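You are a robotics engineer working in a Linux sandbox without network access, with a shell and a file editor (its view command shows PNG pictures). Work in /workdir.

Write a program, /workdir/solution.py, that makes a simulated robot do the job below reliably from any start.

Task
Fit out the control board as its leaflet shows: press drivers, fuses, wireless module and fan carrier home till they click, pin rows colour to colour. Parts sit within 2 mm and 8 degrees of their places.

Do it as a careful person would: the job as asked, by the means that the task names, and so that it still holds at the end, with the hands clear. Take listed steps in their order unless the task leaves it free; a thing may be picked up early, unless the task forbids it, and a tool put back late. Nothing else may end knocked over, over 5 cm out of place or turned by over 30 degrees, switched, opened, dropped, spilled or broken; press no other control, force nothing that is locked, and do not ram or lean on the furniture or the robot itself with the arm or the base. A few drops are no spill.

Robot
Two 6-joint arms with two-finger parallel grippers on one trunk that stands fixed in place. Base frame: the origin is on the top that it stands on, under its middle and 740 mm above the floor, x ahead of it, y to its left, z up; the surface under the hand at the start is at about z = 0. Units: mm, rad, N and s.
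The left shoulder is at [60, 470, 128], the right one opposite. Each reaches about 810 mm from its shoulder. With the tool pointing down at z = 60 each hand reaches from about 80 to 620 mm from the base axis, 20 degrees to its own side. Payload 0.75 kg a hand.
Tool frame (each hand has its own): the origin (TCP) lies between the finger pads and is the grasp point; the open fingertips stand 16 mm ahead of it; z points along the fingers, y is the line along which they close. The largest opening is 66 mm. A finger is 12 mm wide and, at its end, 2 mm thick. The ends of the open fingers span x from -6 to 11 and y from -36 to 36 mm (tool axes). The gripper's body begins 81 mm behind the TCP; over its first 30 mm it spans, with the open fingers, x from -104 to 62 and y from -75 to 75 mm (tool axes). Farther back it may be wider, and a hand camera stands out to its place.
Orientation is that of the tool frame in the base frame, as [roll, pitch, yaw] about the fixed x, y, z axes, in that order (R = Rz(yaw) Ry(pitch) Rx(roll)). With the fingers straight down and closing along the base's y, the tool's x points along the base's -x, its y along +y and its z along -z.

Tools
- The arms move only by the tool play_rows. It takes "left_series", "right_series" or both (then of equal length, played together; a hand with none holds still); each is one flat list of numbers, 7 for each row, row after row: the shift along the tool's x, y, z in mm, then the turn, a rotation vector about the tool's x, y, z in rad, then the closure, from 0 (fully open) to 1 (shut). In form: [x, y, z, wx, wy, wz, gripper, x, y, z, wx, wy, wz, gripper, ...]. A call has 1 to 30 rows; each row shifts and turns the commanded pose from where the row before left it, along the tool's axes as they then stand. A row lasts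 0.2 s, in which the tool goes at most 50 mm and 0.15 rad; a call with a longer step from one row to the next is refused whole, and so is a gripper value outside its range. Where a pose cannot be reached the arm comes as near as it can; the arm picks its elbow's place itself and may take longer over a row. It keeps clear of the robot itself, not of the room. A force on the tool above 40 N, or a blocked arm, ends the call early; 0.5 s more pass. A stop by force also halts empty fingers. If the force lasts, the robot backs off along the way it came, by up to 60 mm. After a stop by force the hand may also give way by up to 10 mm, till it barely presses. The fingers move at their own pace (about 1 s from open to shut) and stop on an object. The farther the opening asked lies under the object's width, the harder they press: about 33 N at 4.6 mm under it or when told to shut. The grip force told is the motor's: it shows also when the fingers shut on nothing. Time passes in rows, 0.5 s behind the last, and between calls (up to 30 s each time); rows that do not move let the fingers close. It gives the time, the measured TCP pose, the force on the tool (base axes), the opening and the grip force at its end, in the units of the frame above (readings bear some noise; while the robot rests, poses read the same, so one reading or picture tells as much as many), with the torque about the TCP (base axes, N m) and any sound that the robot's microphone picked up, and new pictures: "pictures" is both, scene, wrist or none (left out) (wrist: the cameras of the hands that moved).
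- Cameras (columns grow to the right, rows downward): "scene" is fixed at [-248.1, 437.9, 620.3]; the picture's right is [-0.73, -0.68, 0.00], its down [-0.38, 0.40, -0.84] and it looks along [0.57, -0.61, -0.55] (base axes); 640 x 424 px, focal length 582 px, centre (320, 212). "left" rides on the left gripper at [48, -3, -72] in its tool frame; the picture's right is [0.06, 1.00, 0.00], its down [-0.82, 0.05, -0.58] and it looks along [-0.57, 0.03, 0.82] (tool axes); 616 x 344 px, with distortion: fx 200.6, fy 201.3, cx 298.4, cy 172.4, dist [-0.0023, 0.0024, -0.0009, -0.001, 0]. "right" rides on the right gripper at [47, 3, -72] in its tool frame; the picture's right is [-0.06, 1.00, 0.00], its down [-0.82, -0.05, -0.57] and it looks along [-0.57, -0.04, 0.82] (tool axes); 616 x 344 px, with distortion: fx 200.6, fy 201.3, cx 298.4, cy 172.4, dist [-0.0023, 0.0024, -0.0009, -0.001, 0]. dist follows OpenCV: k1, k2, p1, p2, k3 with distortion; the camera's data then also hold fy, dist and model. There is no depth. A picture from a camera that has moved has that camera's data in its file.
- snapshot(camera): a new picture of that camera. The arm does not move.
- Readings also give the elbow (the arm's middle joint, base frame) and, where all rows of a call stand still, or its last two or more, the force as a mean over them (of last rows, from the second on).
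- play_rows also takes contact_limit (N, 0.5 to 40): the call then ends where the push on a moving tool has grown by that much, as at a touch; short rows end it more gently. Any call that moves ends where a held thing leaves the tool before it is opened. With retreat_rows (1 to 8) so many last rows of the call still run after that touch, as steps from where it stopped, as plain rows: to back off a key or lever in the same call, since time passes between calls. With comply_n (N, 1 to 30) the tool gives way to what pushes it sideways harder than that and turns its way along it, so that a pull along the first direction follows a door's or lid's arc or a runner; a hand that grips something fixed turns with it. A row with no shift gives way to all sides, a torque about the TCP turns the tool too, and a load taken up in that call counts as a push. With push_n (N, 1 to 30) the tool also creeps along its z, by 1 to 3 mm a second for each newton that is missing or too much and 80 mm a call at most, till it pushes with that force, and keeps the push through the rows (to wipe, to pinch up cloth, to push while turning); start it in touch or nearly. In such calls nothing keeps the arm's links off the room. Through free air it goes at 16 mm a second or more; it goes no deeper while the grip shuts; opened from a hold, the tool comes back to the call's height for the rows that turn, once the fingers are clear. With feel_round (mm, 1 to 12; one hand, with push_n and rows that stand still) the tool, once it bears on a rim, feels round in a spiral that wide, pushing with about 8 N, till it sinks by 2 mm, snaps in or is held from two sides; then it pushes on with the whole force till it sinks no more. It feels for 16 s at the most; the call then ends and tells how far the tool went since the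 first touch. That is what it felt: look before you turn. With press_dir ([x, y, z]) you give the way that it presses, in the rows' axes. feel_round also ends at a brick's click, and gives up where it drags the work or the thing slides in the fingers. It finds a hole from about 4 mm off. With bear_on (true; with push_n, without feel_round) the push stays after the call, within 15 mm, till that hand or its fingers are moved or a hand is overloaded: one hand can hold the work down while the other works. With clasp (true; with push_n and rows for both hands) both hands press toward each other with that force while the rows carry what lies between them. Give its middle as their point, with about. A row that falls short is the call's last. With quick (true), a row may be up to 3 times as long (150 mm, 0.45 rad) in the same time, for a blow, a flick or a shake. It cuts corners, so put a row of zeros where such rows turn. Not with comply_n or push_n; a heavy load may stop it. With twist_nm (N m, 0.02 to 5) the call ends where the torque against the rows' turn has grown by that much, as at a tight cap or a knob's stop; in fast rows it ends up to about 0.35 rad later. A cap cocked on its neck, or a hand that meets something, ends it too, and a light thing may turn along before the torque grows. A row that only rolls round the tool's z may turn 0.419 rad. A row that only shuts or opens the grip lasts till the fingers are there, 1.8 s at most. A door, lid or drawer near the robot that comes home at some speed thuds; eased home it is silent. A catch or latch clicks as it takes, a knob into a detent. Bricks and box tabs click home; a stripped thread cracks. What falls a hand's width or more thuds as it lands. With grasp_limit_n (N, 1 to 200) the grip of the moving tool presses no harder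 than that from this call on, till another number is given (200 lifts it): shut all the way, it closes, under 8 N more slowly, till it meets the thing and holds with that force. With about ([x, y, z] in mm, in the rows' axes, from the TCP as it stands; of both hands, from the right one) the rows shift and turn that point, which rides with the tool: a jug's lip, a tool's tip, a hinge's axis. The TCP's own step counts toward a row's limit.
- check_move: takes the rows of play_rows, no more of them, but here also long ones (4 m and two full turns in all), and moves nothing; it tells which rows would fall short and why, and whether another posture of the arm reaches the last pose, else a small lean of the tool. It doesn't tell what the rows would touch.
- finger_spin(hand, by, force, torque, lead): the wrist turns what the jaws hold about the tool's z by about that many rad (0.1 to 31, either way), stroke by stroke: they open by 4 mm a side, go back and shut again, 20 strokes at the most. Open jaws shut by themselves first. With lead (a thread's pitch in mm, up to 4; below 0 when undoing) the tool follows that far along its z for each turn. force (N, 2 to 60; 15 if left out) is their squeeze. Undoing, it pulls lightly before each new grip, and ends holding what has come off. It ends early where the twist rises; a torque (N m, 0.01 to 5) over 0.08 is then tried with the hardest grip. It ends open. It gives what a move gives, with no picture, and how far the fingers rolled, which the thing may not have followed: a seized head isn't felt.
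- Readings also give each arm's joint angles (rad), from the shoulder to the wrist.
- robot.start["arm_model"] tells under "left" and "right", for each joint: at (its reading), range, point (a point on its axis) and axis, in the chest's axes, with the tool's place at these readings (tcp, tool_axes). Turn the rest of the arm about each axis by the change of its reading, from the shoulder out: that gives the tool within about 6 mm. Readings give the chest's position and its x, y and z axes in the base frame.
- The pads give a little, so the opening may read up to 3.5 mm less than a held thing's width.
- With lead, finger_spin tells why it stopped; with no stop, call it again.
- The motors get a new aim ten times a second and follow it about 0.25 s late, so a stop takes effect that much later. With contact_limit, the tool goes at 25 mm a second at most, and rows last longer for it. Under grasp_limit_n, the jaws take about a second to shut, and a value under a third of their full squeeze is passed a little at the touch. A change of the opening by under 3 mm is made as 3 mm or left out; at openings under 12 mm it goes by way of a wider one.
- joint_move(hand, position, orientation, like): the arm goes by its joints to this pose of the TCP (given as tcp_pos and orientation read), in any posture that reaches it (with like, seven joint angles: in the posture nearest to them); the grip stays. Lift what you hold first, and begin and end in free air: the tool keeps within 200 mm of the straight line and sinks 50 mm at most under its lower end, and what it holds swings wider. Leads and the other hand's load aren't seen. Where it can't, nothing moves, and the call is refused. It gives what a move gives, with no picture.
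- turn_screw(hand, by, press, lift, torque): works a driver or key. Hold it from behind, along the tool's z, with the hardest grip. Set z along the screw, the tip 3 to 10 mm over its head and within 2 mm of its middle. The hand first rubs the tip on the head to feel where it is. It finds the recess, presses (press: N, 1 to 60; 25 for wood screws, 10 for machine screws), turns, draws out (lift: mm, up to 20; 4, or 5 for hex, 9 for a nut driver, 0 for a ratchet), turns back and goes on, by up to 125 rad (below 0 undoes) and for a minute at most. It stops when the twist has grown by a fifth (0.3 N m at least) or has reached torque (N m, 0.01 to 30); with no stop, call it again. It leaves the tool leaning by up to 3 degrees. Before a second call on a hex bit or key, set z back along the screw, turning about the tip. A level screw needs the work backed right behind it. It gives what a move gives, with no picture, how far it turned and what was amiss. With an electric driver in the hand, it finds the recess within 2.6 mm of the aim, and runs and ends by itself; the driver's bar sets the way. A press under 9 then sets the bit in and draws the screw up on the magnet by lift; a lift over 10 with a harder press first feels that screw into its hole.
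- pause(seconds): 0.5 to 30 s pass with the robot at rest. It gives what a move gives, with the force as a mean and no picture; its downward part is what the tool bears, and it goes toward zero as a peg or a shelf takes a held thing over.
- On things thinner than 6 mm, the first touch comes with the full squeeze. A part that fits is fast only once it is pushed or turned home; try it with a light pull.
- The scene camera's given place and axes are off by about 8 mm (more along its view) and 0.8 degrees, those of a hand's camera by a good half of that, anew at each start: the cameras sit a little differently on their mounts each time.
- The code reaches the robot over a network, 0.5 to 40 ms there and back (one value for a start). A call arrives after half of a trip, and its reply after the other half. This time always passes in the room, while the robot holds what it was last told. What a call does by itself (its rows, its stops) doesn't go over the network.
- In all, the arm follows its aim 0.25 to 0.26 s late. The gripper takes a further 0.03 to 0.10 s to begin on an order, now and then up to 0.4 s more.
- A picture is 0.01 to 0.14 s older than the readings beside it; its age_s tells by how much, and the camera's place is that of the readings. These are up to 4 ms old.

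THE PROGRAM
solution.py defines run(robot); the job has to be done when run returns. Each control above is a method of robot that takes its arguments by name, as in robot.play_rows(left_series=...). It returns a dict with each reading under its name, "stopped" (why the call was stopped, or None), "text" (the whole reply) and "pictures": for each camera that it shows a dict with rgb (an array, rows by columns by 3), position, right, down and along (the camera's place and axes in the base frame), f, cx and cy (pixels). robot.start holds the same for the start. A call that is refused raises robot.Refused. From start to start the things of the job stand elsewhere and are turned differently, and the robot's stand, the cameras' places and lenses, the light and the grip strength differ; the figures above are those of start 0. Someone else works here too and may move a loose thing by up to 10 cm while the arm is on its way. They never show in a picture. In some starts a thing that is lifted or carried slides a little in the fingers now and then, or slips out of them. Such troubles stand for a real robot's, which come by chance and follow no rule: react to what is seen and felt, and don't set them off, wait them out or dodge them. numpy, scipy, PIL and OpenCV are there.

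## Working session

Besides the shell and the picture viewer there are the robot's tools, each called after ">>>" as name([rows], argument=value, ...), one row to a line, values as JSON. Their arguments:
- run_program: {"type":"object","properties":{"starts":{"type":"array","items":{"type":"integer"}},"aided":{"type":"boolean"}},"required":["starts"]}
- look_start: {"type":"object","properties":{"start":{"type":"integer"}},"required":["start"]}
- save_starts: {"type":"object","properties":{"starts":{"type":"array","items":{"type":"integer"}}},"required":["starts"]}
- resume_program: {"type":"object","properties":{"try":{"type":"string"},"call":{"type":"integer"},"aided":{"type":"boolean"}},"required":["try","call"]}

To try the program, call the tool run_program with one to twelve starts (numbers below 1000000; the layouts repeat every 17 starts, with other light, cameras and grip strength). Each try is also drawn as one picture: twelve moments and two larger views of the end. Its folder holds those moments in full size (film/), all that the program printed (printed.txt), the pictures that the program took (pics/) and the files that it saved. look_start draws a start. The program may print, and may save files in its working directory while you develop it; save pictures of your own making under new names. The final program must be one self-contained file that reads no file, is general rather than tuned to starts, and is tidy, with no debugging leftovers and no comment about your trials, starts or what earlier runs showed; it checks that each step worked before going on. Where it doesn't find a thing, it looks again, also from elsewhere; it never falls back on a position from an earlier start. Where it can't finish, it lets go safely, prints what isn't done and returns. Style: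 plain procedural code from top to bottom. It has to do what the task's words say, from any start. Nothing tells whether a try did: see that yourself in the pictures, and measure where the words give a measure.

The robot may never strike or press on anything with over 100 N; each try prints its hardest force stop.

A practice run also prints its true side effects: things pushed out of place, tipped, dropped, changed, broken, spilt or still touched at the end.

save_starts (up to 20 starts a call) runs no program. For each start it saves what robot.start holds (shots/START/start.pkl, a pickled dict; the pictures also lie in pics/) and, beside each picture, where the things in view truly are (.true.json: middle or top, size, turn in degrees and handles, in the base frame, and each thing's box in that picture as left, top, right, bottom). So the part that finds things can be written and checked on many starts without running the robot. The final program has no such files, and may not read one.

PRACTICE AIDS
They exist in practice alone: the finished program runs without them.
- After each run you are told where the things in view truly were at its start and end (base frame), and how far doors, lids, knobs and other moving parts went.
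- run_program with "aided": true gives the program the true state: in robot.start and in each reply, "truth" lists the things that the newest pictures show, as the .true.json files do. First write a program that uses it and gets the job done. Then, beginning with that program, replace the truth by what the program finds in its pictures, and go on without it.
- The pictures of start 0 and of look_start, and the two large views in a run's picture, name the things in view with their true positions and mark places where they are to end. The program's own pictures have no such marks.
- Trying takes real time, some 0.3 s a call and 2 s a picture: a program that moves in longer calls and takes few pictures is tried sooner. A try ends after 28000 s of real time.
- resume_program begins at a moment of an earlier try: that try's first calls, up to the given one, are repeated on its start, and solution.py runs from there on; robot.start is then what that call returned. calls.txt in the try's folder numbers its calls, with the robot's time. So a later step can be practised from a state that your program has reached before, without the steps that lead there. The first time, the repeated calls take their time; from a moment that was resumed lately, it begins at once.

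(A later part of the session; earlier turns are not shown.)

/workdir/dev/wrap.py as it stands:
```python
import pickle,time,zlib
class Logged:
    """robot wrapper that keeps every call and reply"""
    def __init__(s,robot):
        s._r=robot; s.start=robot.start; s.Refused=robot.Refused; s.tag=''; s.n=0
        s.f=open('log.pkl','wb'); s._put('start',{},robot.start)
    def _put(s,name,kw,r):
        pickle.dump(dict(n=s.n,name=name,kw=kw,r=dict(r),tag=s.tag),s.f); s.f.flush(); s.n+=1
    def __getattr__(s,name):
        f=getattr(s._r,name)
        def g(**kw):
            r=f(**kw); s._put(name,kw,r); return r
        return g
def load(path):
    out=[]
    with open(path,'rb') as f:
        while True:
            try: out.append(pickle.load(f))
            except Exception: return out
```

>>> run_program(starts=[0,3,7,14,16,6], aided=true)

```text
start 0: the program ran to its end; ended at 995 s after 416 calls; force stops 0; side effects: none; picture: runs/018_start0/film.png
truly, at the start (base frame, mm): blue motor driver middle [349.0, 172.0, 7.0], turned 131.0 degrees; blue motor driver middle [338.0, 102.0, 12.0], turned 83.0 degrees; blue motor driver middle [422.0, 72.0, 7.0], turned 20.0 degrees; gold motor driver middle [379.0, -125.0, 7.0], turned 155.0 degrees; red fuse middle [151.0, 50.0, 3.0], turned 58.0 degrees; yellow fuse middle [380.0, 122.0, 3.0], turned -27.0 degrees; wireless module middle [369.0, -2.0, 7.0], turned -88.0 degrees; fan carrier middle [307.0, -359.0, 24.0], turned 28.0 degrees; spare gear middle [281.0, 234.0, 25.0], turned -90.0 degrees; board leaflet middle [568.0, -166.0, 133.0], turned -87.0 degrees; cover nut middle [281.0, 379.0, 97.0], turned -90.0 degrees; extruder cover middle [281.0, 424.0, 85.0], turned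 -90.0 degrees; stripped gear middle [281.0, 413.0, 68.0], turned -84.0 degrees; extruder leaflet middle [585.0, 424.0, 133.0], turned -90.0 degrees
truly, at the end (base frame, mm): blue motor driver middle [299.0, -125.0, 26.0], turned -89.0 degrees; blue motor driver middle [299.0, -193.0, 26.0], turned -89.0 degrees; blue motor driver middle [299.0, -159.0, 26.0], turned -90.0 degrees; gold motor driver middle [299.0, -227.0, 26.0], turned -89.0 degrees; red fuse middle [254.0, -124.0, 23.0], turned 90.0 degrees; yellow fuse middle [254.0, -160.0, 23.0], turned 90.0 degrees; wireless module middle [255.0, -222.0, 21.0], turned -90.0 degrees; fan carrier middle [298.0, -176.0, 37.0], turned 90.0 degrees; spare gear middle [281.0, 234.0, 25.0], turned -90.0 degrees; extruder leaflet middle [585.0, 424.0, 133.0], turned -90.0 degrees; board leaflet middle [568.0, -166.0, 133.0], turned -87.0 degrees
eated 1 0.3 [array([11.93, -0.23]), array([ 5.93, -0.24]), array([13.96, -0.2 ])]
== wireless module 0 call 356 cpu 70
wireless module: no way to grip the wireless module
== wireless module 1 call 357 cpu 71
   grip right seat 1 0.0 5 [ 0.01 -0.03 -1.  ] [374.  -3.  24.]
   relocate wireless module [ 0.5  0.3 -0.5  1.5 -0.4 -0.3] 0.39
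   grip right seat 1 0.1 5 [ 0.01 -0.01 -1.  ] [375.  -4.  24.]
   relocate wireless module [ 0.3  0.3 -0.2 -0.6  4.9  0.7] 0.42
   grip right seat 1 0.2 5 [-0.07 -0.02 -1.  ] [376.  -3.  23.]
   at [ 0.15 -0.03 -0.56 -0.01 -0.   -0.  ] [3.9 5.3 4.5]
   gap right 19.2 20.2 33.3 [2.7 1.8 7.8]
   board [ 0.16  0.25 -0.68  0.19  0.37  0.02]
   board [-0.01  0.5  -0.69  0.25  0.42  0.14]
   over [-1.34 -0.1   6.84  0.13 -0.26 -0.05]
   HEARD ['heard: snap']
   STOPPED right stopped in row 5 (right hand): it sank and bears again, or is held from two sides; the commanded pose is now the measured one 19.2 [ 0.3 -0.6  2.1]
   push 12 ['ch: [0.7, 0.3, -5.6]'] [ 0.3 -0.6  2.1] 19.2
   now [ 0.24  0.22 -1.04  0.1  -0.77  0.07]
   now [ 0.24  0.22 -1.04  0.1  -0.77  0.07]
   board [-0.04 -0.17 -0.74  0.27  0.39  0.08]
   seated 1 -0.16 [array([478.02,   0.24]), array([167.28,   0.03]), array([424.72,   0.21])]
== fan carrier 0 call 387 cpu 79
   grip right seat 0 0.0 5 [ 0.01 -0.02 -1.  ] [ 310. -359.   55.]
   relocate fan carrier [ 0.9  0.2 -0.1  0.4 -1.1 -0. ] 0.75
   grip right seat 0 0.0 5 [-0.01 -0.01 -1.  ] [ 310. -359.   55.]
   relocate fan carrier [ 0.1 -0.2  0.1 -0.2 -0.3  0. ] 0.75
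   grip right seat 0 0.0 5 [-0.01 -0.   -1.  ] [ 310. -359.   55.]
   at [ 0.51  0.11  0.08  0.    0.01 -0.01] [-7.5 -4.4 -3.1]
   gap right 39.0 39.8 32.5 [-4.9 -1.4  0.8]
   load right [-0.5 -0.1 -0.3] [-0.4  0.1  0.2] [16259.14     0.62] flipped [16689.01     0.63] gap 39.0
   board [ 0.6  -0.25  0.62  0.01  0.92  0.18]
   load right [ 0. -0. -0.] [-0.  0.  0.] [16869.05     0.63] flipped [17428.22     0.65] gap 39.0
   board [ 1.59 -1.07  1.87 -0.06  1.4   0.14]
   over [-0.2  -1.19  7.57  0.21 -0.12  0.12]
   push 12 ['ch: [0.9, 0.8, -3.0]'] [-11.8  -7.7  14.2] 39.0
   now [-0.66 -2.5   3.18  0.06 -0.11  0.92]
   push 20 [] [-11.3  -4.2  25.5] 39.0
   now [-1.11 -2.89  2.78 -0.17 -0.04  0.75]
   push 29 [] [-12.3  -5.7  30.1] 39.0
   push 27 [] [-5.4 -4.  33.2] 0.0
   board [-0.18 -0.24 -2.65  1.63  4.96 -0.5 ]
   seated 0 -2.51 [array([8408.92,    0.35]), array([8665.16,    0.37]), array([8887.36,    0.4 ])]
all parts are home
cpu 82 mem 306

start 3: the program ran to its end; ended at 1509 s after 562 calls; force stops 1, the hardest at 49 N; side effects: none; picture: runs/018_start3/film.png
truly, at the start (base frame, mm): blue motor driver middle [413.0, 16.0, 7.0], turned 66.0 degrees; blue motor driver middle [152.0, 54.0, 7.0], turned -49.0 degrees; blue motor driver middle [411.0, 101.0, 7.0], turned 135.0 degrees; gold motor driver middle [137.0, -88.0, 7.0], turned 76.0 degrees; red fuse middle [206.0, 170.0, 3.0], turned 74.0 degrees; yellow fuse middle [311.0, -69.0, 9.0], turned 42.0 degrees; wireless module middle [336.0, 10.0, 11.0], turned 126.0 degrees; fan carrier middle [387.0, -164.0, 24.0], turned -73.0 degrees; spare gear middle [281.0, 234.0, 25.0], turned -90.0 degrees; board leaflet middle [570.0, -143.0, 133.0], turned -88.0 degrees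; stripped gear middle [281.0, 413.0, 68.0], turned -84.0 degrees; extruder leaflet middle [585.0, 424.0, 133.0], turned -90.0 degrees
truly, at the end (base frame, mm): blue motor driver middle [299.0, -160.0, 26.0], turned -91.0 degrees; red fuse middle [254.0, -125.0, 23.0], turned 90.0 degrees; yellow fuse middle [254.0, -160.0, 23.0], turned -90.0 degrees; wireless module middle [256.0, -222.0, 21.0], turned -90.0 degrees; fan carrier middle [299.0, -177.0, 32.0], turned 90.0 degrees; spare gear middle [281.0, 234.0, 25.0], turned -90.0 degrees; extruder leaflet middle [585.0, 424.0, 133.0], turned -90.0 degrees; board leaflet middle [570.0, -143.0, 133.0], turned -88.0 degrees
not get there
== wireless module 1 call 491 cpu 151
   grip left seat 1 12.5 5 [-0.25  0.34 -0.9 ] [282. 356.  30.]
   relocate wireless module [-4.5  0.   2.1  8.2  5.6  5.2] 0.28
wireless module: no way to grip it
== wireless module 2 call 506 cpu 158
   grip right seat 0 7.3 5 [-0.38  0.08 -0.92] [335.   6.  27.]
   relocate wireless module [-9.3 -2.7  8.4  5.8 -2.5  1. ] 0.26
   grip right seat 1 6.9 5 [-0.01 -0.09 -1.  ] [333.  18.  34.]
   relocate wireless module [ 8.2  2.4 -7.6 -9.8  2.3 -0.9] 0.21
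   grip right seat 1 5.6 5 [-0.07  0.07 -0.99] [327.   7.  30.]
   at [ 0.37  0.76  0.47  0.01  0.01 -0.  ] [ -8.4 -12.2  -0.2]
   gap right 19.2 20.2 29.0 [-2.4 -2.6  0.9]
   board [-0.21  0.02 -0.2   0.31 -0.04 -0.1 ]
   board [-0.07  0.14 -0.05  0.4  -0.06  0.04]
   over [-0.26  0.42  8.15  0.3  -0.42 -0.39]
   HEARD ['heard: snap']
   STOPPED right stopped in row 5 (right hand): it sank and bears again, or is held from two sides; the commanded pose is now the measured one 19.2 [0.3 0.1 4.1]
   push 12 ['h: [0.3, -0.1, -5.9]'] [0.3 0.1 4.1] 19.2
   now [-0.26  0.16  1.24  0.2   0.16 -0.92]
   now [-0.26  0.16  1.24  0.2   0.16 -0.92]
   board [ 0.24 -0.01  0.42  0.23 -0.1  -0.05]
   seated 1 1.16 [array([446.4 ,   0.08]), array([169.73,  -0.09]), array([467.5 ,   0.06])]
== fan carrier 0 call 541 cpu 167
   grip right seat 0 0.0 5 [-0.02 -0.   -1.  ] [ 327. -408.   55.]
   relocate fan carrier [ 0.2  0.1  0.5  0.1 -0.5  0.2] 0.76
   grip right seat 0 0.0 5 [-0.02  0.   -1.  ] [ 327. -408.   56.]
   relocate fan carrier [ 0.1  0.  -0.2 -0.2 -0.2 -0. ] 0.74
   grip right seat 0 0.0 5 [-0.01  0.   -1.  ] [ 327. -408.   55.]
   at [-0.45  0.92 -0.47  0.01  0.    0.  ] [ 2.5 -0.1  1.9]
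   gap right 39.0 39.8 29.0 [1.9 1.6 4.3]
   load right [0.4 0.3 0.2] [-1.1 -0.2 -0.3] [16282.87     0.65] flipped [17190.64     0.67] gap 39.0
   board [ 0.49 -0.37  0.11  1.82  3.15 -1.01]
   load right [ 0.2  0.1 -0.1] [-0.1  0.3  0.1] [16501.82     0.66] flipped [16784.05     0.65] gap 39.0
   board [ 0.84 -0.98  1.31 -0.05  1.62  0.24]
   over [-0.01 -0.88  7.86  0.48 -0.41  0.2 ]
   push 12 [': [-1.3, -1.8, -7.2]'] [-3.2  4.9 13.9] 39.0
   now [ 1.19  0.47  0.3   0.04 -0.51 -0.21]
   HEARD ['heard: snap']
   push 20 [] [-3.6  2.2 22.6] 39.0
   now [ 1.56 -0.1  -1.42 -0.36 -0.45  0.17]
   board [-3.54  1.74 -8.61  0.52  6.65 -0.04]
   seated 1 5.22 [array([11925.98,     0.4 ]), array([11997.73,     0.41]), array([12494.39,     0.46])]
all parts are home
cpu 170 mem 306

start 7: the program ran to its end; ended at 1059 s after 464 calls; force stops 0; side effects: none; picture: runs/018_start7/film.png
truly, at the start (base frame, mm): blue motor driver middle [556.0, 102.0, 7.0], turned -119.0 degrees; blue motor driver middle [338.0, 7.0, 7.0], turned 152.0 degrees; blue motor driver middle [242.0, -64.0, 7.0], turned 18.0 degrees; gold motor driver middle [456.0, 108.0, 7.0], turned -19.0 degrees; red fuse middle [226.0, -15.0, 3.0], turned 170.0 degrees; yellow fuse middle [209.0, 185.0, 3.0], turned -82.0 degrees; wireless module middle [461.0, -135.0, 7.0], turned -12.0 degrees; fan carrier middle [171.0, -46.0, 24.0], turned 86.0 degrees; spare gear middle [331.0, 284.0, 25.0], turned -90.0 degrees; board leaflet middle [614.0, -158.0, 133.0], turned -87.0 degrees; cover nut middle [331.0, 429.0, 97.0], turned -90.0 degrees; stripped gear middle [331.0, 463.0, 68.0], turned -84.0 degrees; extruder cover middle [331.0, 474.0, 85.0], turned -90.0 degrees
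truly, at the end (base frame, mm): blue motor driver middle [349.0, -75.0, 26.0], turned -89.0 degrees; red fuse middle [304.0, -74.0, 23.0], turned 90.0 degrees; yellow fuse middle [304.0, -110.0, 23.0], turned 90.0 degrees; wireless module middle [306.0, -172.0, 21.0], turned -90.0 degrees; fan carrier middle [348.0, -127.0, 34.0], turned 90.0 degrees; cover nut middle [331.0, 429.0, 97.0], turned -90.0 degrees; extruder cover middle [331.0, 474.0, 85.0], turned -90.0 degrees; spare gear middle [331.0, 284.0, 25.0], turned -90.0 degrees; stripped gear middle [331.0, 463.0, 68.0], turned -84.0 degrees; cover nut middle [331.0, 519.0, 97.0], turned -90.0 degrees; board leaflet middle [614.0, -158.0, 133.0], turned -87.0 degrees
.13]
   board [ 0.25  0.17  0.6   0.19 -0.19  0.1 ]
   seated 1 0.98 [array([398.49,   0.17]), array([124.59,  -0.03]), array([398.96,   0.19])]
== fan carrier 0 call 420 cpu 77
   grip right seat 0 0.0 5 [-0.02  0.01 -1.  ] [171. -44.  57.]
   relocate fan carrier [-0.3 -0.4 -0.3 -0.8 -0.4 -0.2] 0.68
   grip right seat 0 0.0 5 [-0.01 -0.   -1.  ] [171. -43.  56.]
   relocate fan carrier [ 0.4  0.2 -0.3  0.1 -0.7 -0. ] 0.69
   grip right seat 0 0.0 5 [-0. -0. -1.] [171. -43.  56.]
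   at [ 0.37  0.25  0.55  0.    0.   -0.  ] [0.  2.8 4.4]
   gap right 39.2 39.8 27.9 [-0.9 -5.8  3.9]
   load right [-0.2 -0.  -0. ] [-0.5 -0.2  0.1] [14256.13     0.57] flipped [14282.18     0.57] gap 39.2
   board [ 0.86 -0.32  1.66 -0.09  0.38  0.2 ]
   load right [ 0.   0.  -0.1] [-0.1  0.1  0. ] [14470.71     0.56] flipped [14493.73     0.56] gap 39.2
   board [ 1.51 -1.28  1.66  1.15  3.04 -0.53]
   over [ 4.1  -0.39 10.43 -0.4  -0.19  0.66]
   push 12 [': [-0.3, -0.6, -1.0]'] [ 0.1  2.5 12. ] 39.2
   now [ 3.98  0.19  7.83  0.22 -0.45  1.38]
   now [ 3.98  0.19  7.83  0.22 -0.45  1.38]
   load right [ 0.2 -0.3 -0.8] [0.9 1.  0.3] [14444.57     0.55] flipped [14569.54     0.56] gap 39.2
   board [-0.46 -0.04 -1.23  1.56  1.69 -0.66]
   load right [-0.1 -0.   0.2] [ 0.1 -0.  -0. ] [14592.14     0.56] flipped [14419.96     0.55] gap 38.9
   board [ 0.54 -1.29  0.58  1.03  1.57 -0.85]
   over [-0.04 -0.43 10.17  0.16 -0.23 -0.13]
   push 12 ['ch: [0.8, 0.9, -2.4]'] [-12.4 -11.1  11. ] 38.9
   now [ 1.3   2.06  6.24  1.39 -0.5  -0.39]
   now [ 1.3   2.06  6.24  1.39 -0.5  -0.39]
   load right [-0.8  0.3 -0.3] [-0.6 -2.7 -0.3] [14695.45     0.56] flipped [14634.01     0.55] gap 39.2
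   board [ 1.25 -1.11  2.98 -0.38  0.29  0.3 ]
   load right [-0.3  0.   0.1] [ 0.1 -0.6 -0.1] [14498.54     0.56] flipped [14675.03     0.58] gap 39.2
   board [-0.65  0.21 -1.78  0.72  2.2  -0.19]
   over [ 0.24 -0.48  4.65 -0.62  0.6   0.18]
   push 12 ['h: [0.6, -0.2, -0.1]'] [-0.8  9.8 12. ] 39.2
   now [0.14 0.57 4.25 0.65 1.49 0.17]
   push 20 [] [-5.1  4.1 22.5] 39.2
   now [0.16 0.72 3.99 0.96 1.11 0.14]
   push 29 [] [-9.3  0.4 31.3] 39.2
   STOPPED right stopped in row 3 (right hand): the held thing left the tool; the commanded pose is now the measured one 0.0 [-4.9 -5.2 -2.5]
   push 27 [] [-4.9 -5.  30.6] 0.0
   board [-3.7   1.45 -9.21  0.05  6.49  0.19]
   seated 0 1.13 [array([8810.95,    0.32]), array([8880.33,    0.32]), array([9058.98,    0.33])]
all parts are home
cpu 82 mem 306

start 14: the program ran to its end; ended at 858 s after 375 calls; force stops 0; side effects: none; picture: runs/018_start14/film.png
truly, at the start (base frame, mm): blue motor driver middle [266.0, -71.0, 11.0], turned 80.0 degrees; blue motor driver middle [404.0, -138.0, 7.0], turned 44.0 degrees; blue motor driver middle [372.0, -233.0, 7.0], turned 102.0 degrees; gold motor driver middle [286.0, -35.0, 17.0], turned -39.0 degrees; red fuse middle [149.0, -277.0, 3.0], turned -147.0 degrees; yellow fuse middle [379.0, 21.0, 3.0], turned -108.0 degrees; wireless module middle [117.0, -219.0, 7.0], turned 51.0 degrees; fan carrier middle [333.0, -482.0, 24.0], turned -91.0 degrees; extruder leaflet middle [585.0, 374.0, 133.0], turned -90.0 degrees; board leaflet middle [557.0, -237.0, 133.0], turned -84.0 degrees; spare gear middle [281.0, 184.0, 25.0], turned -90.0 degrees
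truly, at the end (base frame, mm): red fuse middle [254.0, -174.0, 23.0], turned 90.0 degrees; yellow fuse middle [254.0, -211.0, 24.0], turned 90.0 degrees; wireless module middle [256.0, -272.0, 21.0], turned -90.0 degrees; fan carrier middle [299.0, -226.0, 32.0], turned 90.0 degrees; spare gear middle [281.0, 184.0, 25.0], turned -90.0 degrees; board leaflet middle [557.0, -237.0, 133.0], turned -84.0 degrees; extruder leaflet middle [585.0, 374.0, 133.0], turned -90.0 degrees
, -0.2 ]), array([ 6.81, -0.22]), array([23.53, -0.12])]
== wireless module 0 call 335 cpu 75
   grip right seat 1 0.0 5 [ 0.   -0.02 -1.  ] [ 111. -217.   23.]
   relocate wireless module [-0.  -1.   0.7 -3.2  0.3 -1.1] 0.42
   grip right seat 1 0.1 5 [ 0.04  0.02 -1.  ] [ 111. -217.   24.]
   relocate wireless module [ 0.1 -0.1 -0.3  0.7 -0.9  0.4] 0.45
   grip right seat 1 0.1 5 [ 0.02  0.02 -1.  ] [ 111. -217.   24.]
   at [ 0.19 -0.6   0.59 -0.01  0.   -0.  ] [-1.2 -5.6 -1.5]
   gap right 19.2 20.2 33.1 [ 0.  -7.6 -0.3]
   board [ 0.23 -0.08 -0.07  0.12 -0.33  0.07]
   board [ 0.35  0.11 -0.3   0.12 -0.13  0.07]
   over [-0.05  0.36  7.68 -0.4   0.31 -0.14]
   HEARD ['heard: snap']
   STOPPED right stopped in row 5 (right hand): it sank and bears again, or is held from two sides; the commanded pose is now the measured one 19.2 [ 0.6 -0.5  5.5]
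   push 12 ['ch: [0.3, 0.0, -5.7]'] [ 0.6 -0.5  5.5] 19.2
   now [ 0.19  0.47  0.73 -0.82  0.31 -0.15]
   now [ 0.19  0.47  0.73 -0.82  0.31 -0.15]
   board [ 0.33 -0.03 -0.29 -0.03 -0.18 -0.01]
   seated 1 0.22 [array([422.45,   0.15]), array([91.89, -0.07]), array([416.23,   0.16])]
== fan carrier 0 call 354 cpu 77
   grip right seat 0 0.0 5 [ 0. -0. -1.] [ 326. -488.   57.]
   relocate fan carrier [-0.5  0.6  0.4  0.3  0.9 -0.1] 0.73
   grip right seat 0 0.0 5 [-0.01  0.01 -1.  ] [ 326. -488.   57.]
   relocate fan carrier [ 0.2 -0.2 -0.4 -0.1 -0.5 -0.1] 0.73
   grip right seat 0 0.0 5 [-0.  0. -1.] [ 326. -488.   57.]
   at [0.56 0.35 0.28 0.01 0.01 0.01] [-5.5  1.1 -1.4]
   gap right 39.0 39.8 33.1 [-5.9  0.6  0.1]
   load right [ 1.4  0.7 -1.5] [-0.9  2.2  0.1] [15926.31     0.59] flipped [16185.99     0.6 ] gap 39.0
   board [ 2.33 -1.56  5.44  0.06 -0.48  0.07]
   load right [-0.3 -0.5  0.9] [-0.2 -2.9 -0.4] [16021.2      0.61] flipped [16305.87     0.61] gap 39.0
   board [ 2.4  -1.67  5.03 -0.77  0.73  0.44]
   over [ 1.1  -0.25  8.01  0.34 -0.33 -0.1 ]
   STOPPED right stopped in row 5 (right hand): it sank and bears again, or is held from two sides; the commanded pose is now the measured one 39.0 [-0.3  0.8  4.1]
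   push 12 [': [-2.7, -1.3, -8.0]'] [-0.3  0.8  4.1] 39.0
   now [ 1.99  0.1  -3.88 -0.94  2.15 -0.42]
   HEARD ['heard: snap']
   push 20 [] [-5.5 -6.9 25.6] 39.0
   now [ 2.21 -0.72 -4.67 -1.56  2.46 -0.32]
   board [-1.94  1.26 -5.57 -0.16  2.42 -0.18]
   seated 1 7.6 [array([11173.36,     0.42]), array([10621.03,     0.38]), array([11361.03,     0.48])]
all parts are home
cpu 80 mem 306

start 16: the program ran to its end; ended at 993 s after 382 calls; force stops 4, the hardest at 47 N; side effects: none; picture: runs/018_start16/film.png
truly, at the start (base frame, mm): blue motor driver middle [38.0, 129.0, 7.0], turned 55.0 degrees; blue motor driver middle [395.0, 241.0, 7.0], turned 172.0 degrees; blue motor driver middle [197.0, 53.0, 7.0], turned -159.0 degrees; gold motor driver middle [449.0, 182.0, 7.0], turned 177.0 degrees; red fuse middle [359.0, -32.0, 3.0], turned 31.0 degrees; yellow fuse middle [368.0, 74.0, 3.0], turned -116.0 degrees; wireless module middle [379.0, -116.0, 7.0], turned -30.0 degrees; fan carrier middle [292.0, -217.0, 24.0], turned -19.0 degrees; board leaflet middle [534.0, -212.0, 133.0], turned -90.0 degrees; spare gear middle [281.0, 234.0, 25.0], turned -90.0 degrees; stripped gear middle [281.0, 413.0, 68.0], turned -84.0 degrees; extruder cover middle [281.0, 424.0, 85.0], turned -90.0 degrees; cover nut middle [281.0, 468.0, 97.0], turned -90.0 degrees; extruder leaflet middle [585.0, 424.0, 133.0], turned -90.0 degrees
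truly, at the end (base frame, mm): blue motor driver middle [299.0, -193.0, 26.0], turned -90.0 degrees; blue motor driver middle [299.0, -125.0, 26.0], turned -90.0 degrees; blue motor driver middle [299.0, -160.0, 26.0], turned -91.0 degrees; gold motor driver middle [299.0, -227.0, 26.0], turned -90.0 degrees; red fuse middle [254.0, -125.0, 24.0], turned 90.0 degrees; yellow fuse middle [254.0, -161.0, 23.0], turned 90.0 degrees; wireless module middle [255.0, -223.0, 25.0], turned -90.0 degrees; fan carrier middle [327.0, -404.0, 24.0], turned -30.0 degrees; cover nut middle [281.0, 378.0, 97.0], turned -93.0 degrees; extruder cover middle [281.0, 424.0, 85.0], turned -90.0 degrees; stripped gear middle [281.0, 413.0, 68.0], turned -84.0 degrees; cover nut middle [281.0, 468.0, 97.0], turned -90.0 degrees; spare gear middle [281.0, 234.0, 25.0], turned -90.0 degrees; board leaflet middle [534.0, -212.0, 133.0], turned -90.0 degrees; extruder leaflet middle [585.0, 424.0, 133.0], turned -90.0 degrees
 -7.4 -10.4  -0.1]
   gap right 19.4 20.2 33.1 [-5.6 -6.7  1.9]
   board [ 0.05 -0.37 -0.14  0.1  -0.26  0.06]
   board [ 0.11 -0.17 -0.02  0.16 -0.22  0.08]
   over [ 0.51  0.24  7.56  0.04 -0.18  0.16]
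   STOPPED right stopped in row 5 (right hand): it sank and bears again, or is held from two sides; the commanded pose is now the measured one 19.2 [0.7 0.3 3.1]
   push 12 ['h: [-0.2, 0.4, -3.1]'] [0.7 0.3 3.1] 19.2
   now [ 0.22  0.4   2.2  -0.08  0.16  0.15]
   push 20 [] [-5.9 -8.  26. ] 19.2
   now [ 0.61  0.23  0.75  0.44 -0.36  0.14]
   STOPPED right stopped in row 14 (right hand): the force on the tool passed its limit at 42 N (the readings are from after the stop); the commanded pose is now the measured one 19.2 [-0.1  0.4  2.5]
   push 29 [] [-0.1  0.4  2.5] 19.2
   STOPPED right stopped in row 4 (right hand): the force on the tool passed its limit at 46 N (the readings are from after the stop); the commanded pose is now the measured one 0.0 [ 1.   0.6 -0.4]
   push 27 [] [ 1.   0.6 -0.4] 0.0
   board [ 0.22 -0.33 -0.44  0.21 -0.2   0.1 ]
   seated 0 2.5 [array([323.61,   0.07]), array([114.79,  -0.07]), array([307.36,   0.07])]
wireless module: it is not home
== wireless module 1 call 261 cpu 45
wireless module: no way to grip the wireless module
== wireless module 2 call 274 cpu 52
   grip left seat 0 1.0 5 [ 0.2   0.17 -0.96] [273. 357.  25.]
   relocate wireless module [  -1.6    5.3    2.   -17.8  -32.8 -173. ] 0.23
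   grip left seat 0 2.0 5 [-0.16  0.39 -0.91] [284. 354.  29.]
   relocate wireless module [-3.7 -0.7 -2.5 -5.8 17.2 -1.6] 0.26
   grip left seat 0 1.7 5 [-0.07  0.09 -0.99] [283. 356.  26.]
   STOPPED left stopped in row 4 (left hand): the force on the tool passed its limit at 40 N (the readings are from after the stop); the commanded pose is now the measured one 35.0 [-5.6  0.3 -3.2]
wireless module: the left hand did not get there
== wireless module 3 call 299 cpu 68
wireless module: no way to grip the wireless module
== wireless module 4 call 321 cpu 82
wireless module: no way to grip the wireless module
== wireless module 5 call 343 cpu 96
   STOPPED left stopped in row 8 (left hand): the force on the tool passed its limit at 47 N (the readings are from after the stop); the commanded pose is now the measured one 65.2 [-4.9  4.7  7.2]
wireless module: the left hand did not get there
== wireless module 6 call 369 cpu 113
wireless module: no way to grip the wireless module
not done: wireless module, fan carrier
cpu 118 mem 306

start 6: the program ran to its end; ended at 1264 s after 437 calls; force stops 1, the hardest at 65 N; side effects: none; picture: runs/018_start6/film.png
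truly, at the start (base frame, mm): blue motor driver middle [251.0, 3.0, 7.0], turned -107.0 degrees; blue motor driver middle [195.0, -98.0, 7.0], turned 139.0 degrees; blue motor driver middle [449.0, 103.0, 7.0], turned -29.0 degrees; gold motor driver middle [425.0, -14.0, 7.0], turned -63.0 degrees; red fuse middle [277.0, 92.0, 4.0], turned -104.0 degrees; yellow fuse middle [471.0, 56.0, 3.0], turned 70.0 degrees; wireless module middle [432.0, -144.0, 7.0], turned -171.0 degrees; fan carrier middle [270.0, -272.0, 24.0], turned -27.0 degrees; spare gear middle [331.0, 284.0, 25.0], turned -90.0 degrees; board leaflet middle [620.0, -166.0, 133.0], turned -92.0 degrees; stripped gear middle [331.0, 463.0, 68.0], turned -84.0 degrees; extruder cover middle [331.0, 474.0, 85.0], turned -90.0 degrees; cover nut middle [331.0, 518.0, 97.0], turned -90.0 degrees
truly, at the end (base frame, mm): blue motor driver middle [349.0, -110.0, 26.0], turned -90.0 degrees; blue motor driver middle [349.0, -76.0, 26.0], turned -90.0 degrees; blue motor driver middle [349.0, -144.0, 26.0], turned -90.0 degrees; gold motor driver middle [349.0, -178.0, 26.0], turned -90.0 degrees; red fuse middle [304.0, -75.0, 23.0], turned 90.0 degrees; yellow fuse middle [304.0, -111.0, 23.0], turned 90.0 degrees; wireless module middle [304.0, -174.0, 27.0], turned -89.0 degrees; fan carrier middle [270.0, -272.0, 24.0], turned -27.0 degrees; cover nut middle [331.0, 428.0, 97.0], turned -98.0 degrees; spare gear middle [331.0, 284.0, 25.0], turned -90.0 degrees; extruder cover middle [331.0, 474.0, 85.0], turned -90.0 degrees; stripped gear middle [331.0, 463.0, 68.0], turned -84.0 degrees; cover nut middle [331.0, 518.0, 97.0], turned -90.0 degrees
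s now the measured one 4.2 [-1.7 -1.7  0.1]
   push 12 [': [-0.1, -1.2, -6.0]'] [-1.7 -1.7  0.1] 4.2
   now [-0.64 -0.37 -1.59 -0.63 -0.2  -0.28]
   now [-0.64 -0.37 -1.59 -0.63 -0.2  -0.28]
   board [ 0.21  0.05 -0.03  0.17  0.11 -0.08]
   seated 1 0.22 [array([14.29, -0.17]), array([10.59, -0.18]), array([10.01, -0.14])]
== wireless module 0 call 269 cpu 66
   grip right seat 1 0.0 5 [ 0.01  0.03 -1.  ] [ 429. -146.   24.]
   relocate wireless module [-0.2  0.3  1.5  1.4  3.8 -0.7] 0.47
   grip right seat 1 0.2 5 [ 0.02  0.1  -0.99] [ 429. -147.   25.]
   relocate wireless module [ 0.4  0.1 -1.4 -0.7  2.2  0. ] 0.48
   grip right seat 1 0.1 5 [ 0.    0.14 -0.99] [ 429. -148.   23.]
   at [ 0.2   0.73  0.2   0.01 -0.    0.  ] [-8.1 -5.7  0.2]
   gap right 19.4 20.2 32.9 [-7.3 -3.8  0.7]
   board [-0.1   0.15 -0.09  0.22  0.25  0.11]
   board [-0.    0.32 -0.45  0.19  0.36  0.08]
   over [ 0.15  0.1   8.08  0.24 -0.35  0.21]
   STOPPED right stopped in row 5 (right hand): it sank and bears again, or is held from two sides; the commanded pose is now the measured one 19.4 [-0.8 -0.6  1.8]
   push 12 [': [-1.2, -0.8, -2.9]'] [-0.8 -0.6  1.8] 19.4
   now [-0.63 -0.01  2.5   1.98 -1.58  0.16]
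   push 20 [] [-5.9 -7.6 23.8] 19.4
   now [ 0.03  0.45  0.96  2.61 -1.95  0.45]
   push 29 [] [ -9.1 -14.1  34.2] 19.4
   push 27 [] [ -6.6 -10.7  31. ] 0.0
   board [-0.04 -0.01 -0.31  0.17  0.42  0.  ]
   seated 0 1.38 [array([305.75,   0.06]), array([232.46,   0.  ]), array([284.37,   0.08])]
wireless module: it is not home
== wireless module 1 call 298 cpu 68
wireless module: no way to grip the wireless module
== wireless module 2 call 322 cpu 92
wireless module: no way to grip the wireless module
== wireless module 3 call 344 cpu 105
wireless module: no way to grip the wireless module
== wireless module 4 call 366 cpu 118
wireless module: it is not to be seen
== wireless module 5 call 391 cpu 139
   grip left seat 1 0.0 5 [ 0.03  0.41 -0.91] [320. 403.  25.]
   relocate wireless module [-3.  -0.6  1.7 12.5 13.7  2.9] 0.22
   grip left seat 1 0.7 5 [ 0.25  0.18 -0.95] [319. 406.  26.]
wireless module: the left hand did not get there
== wireless module 6 call 415 cpu 152
   STOPPED left stopped in row 17 (left hand): the force on the tool passed its limit at 65 N (the readings are from after the stop); the commanded pose is now the measured one 65.0 [-4.2  2.6  6.4]
wireless module: the left hand did not get there
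not done: wireless module, fan carrier
cpu 169 mem 311
```

```bash
cd /workdir; ls; ls src dev; wc -l src/*; cat mk.sh; cat solution.py; cat dev/devrun.py
```

```text
__pycache__
crop.py
dev
lsheet.py
mk.sh
pics
runs
sheet.py
shots
sol.py
solution.py
src
start0
v
dev:
__pycache__
base.py
board1.pkl
board2.pkl
board3.pkl
cal_007_start0.pkl
cal_007_start3.pkl
cal_008_start13.pkl
cal_008_start14.pkl
cal_008_start16.pkl
cal_008_start4.pkl
cal_008_start5.pkl
cal_008_start6.pkl
cal_008_start8.pkl
cal_008_start9.pkl
calib1.py
col0.py
collect1.py
common.py
devrun.py
eng.py
fing0.py
fing1.py
fitboard0.py
fitboard1.py
fitboard2.py
fm0r.npy
gcal.py
items_a.pkl
items_all.pkl
items_car.pkl
par.pkl
rect.py
sfit.py
sh.py
shapefit.py
shapes.py
t1.py
t10.py
t11.py
t12.py
t13.py
t14.py
t15.py
t16.py
t17.py
t18.py
t2.py
t3.py
t4.py
t5.py
t6.py
t7.py
t8.py
t9.py
wrap.py

src:
a_base.py
b_models.py
c_see.py
d_fit.py
e_find.py
f_plan.py
g_survey.py
h_work.py
  339 src/a_base.py
   93 src/b_models.py
  219 src/c_see.py
  232 src/d_fit.py
  209 src/e_find.py
  129 src/f_plan.py
  100 src/g_survey.py
  384 src/h_work.py
 1705 total
cd /workdir; python - <<'P'
import glob
open('sol.py','w').write('\n\n'.join(open(f).read().rstrip('\n')+'\n' for f in sorted(glob.glob('src/[a-z]_*.py'))))
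P
import sys; sys.path[:0]=['/workdir','/workdir/dev']
import devrun
def run(robot): devrun.full(robot)
import sys; sys.path[:0]=['/workdir','/workdir/dev']
import sol
from sol import *
from wrap import Logged
import pickle,time
np.set_printoptions(precision=2,suppress=True,linewidth=170)
def save_state(tag):
    R=link['robot']; pickle.dump((arms,things,link['clutter'],R.n-1),open(f'state_{tag}.pkl','wb')); print('STATE',tag,'call',R.n-1)
def load_state(robot,path):
    R=Logged(robot); a,t,c,n=pickle.load(open(path,'rb')); link.update(robot=R,random=np.random.default_rng(0),clutter=c,clicks=0); arms.update(a); things.update(t); note_readings(robot.start); return R
def show(truth=None):
    for n in things:
        T=things[n]['pose']; print('  ',n,middle_of(n),'tilt %.0f'%np.degrees(np.arccos(T[2,2])),'q %.2f'%things[n].get('quality',0))
def hook(name,attempt):
    R=link['robot']; R.tag=name; print('==',name,attempt,'call',R.n-1,'cpu %.0f'%time.process_time(),flush=True)
    pickle.dump((arms,things,link['clutter'],R.n-1),open(f'state_{R.n-1}.pkl','wb'))
    if name=='driver X' and attempt==0: show()
def full(robot):
    link['hook']=hook; sol.run(Logged(robot))
    import resource; print('cpu %.0f mem %.0f'%(time.process_time(),resource.getrusage(0).ru_maxrss/1e3))
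```

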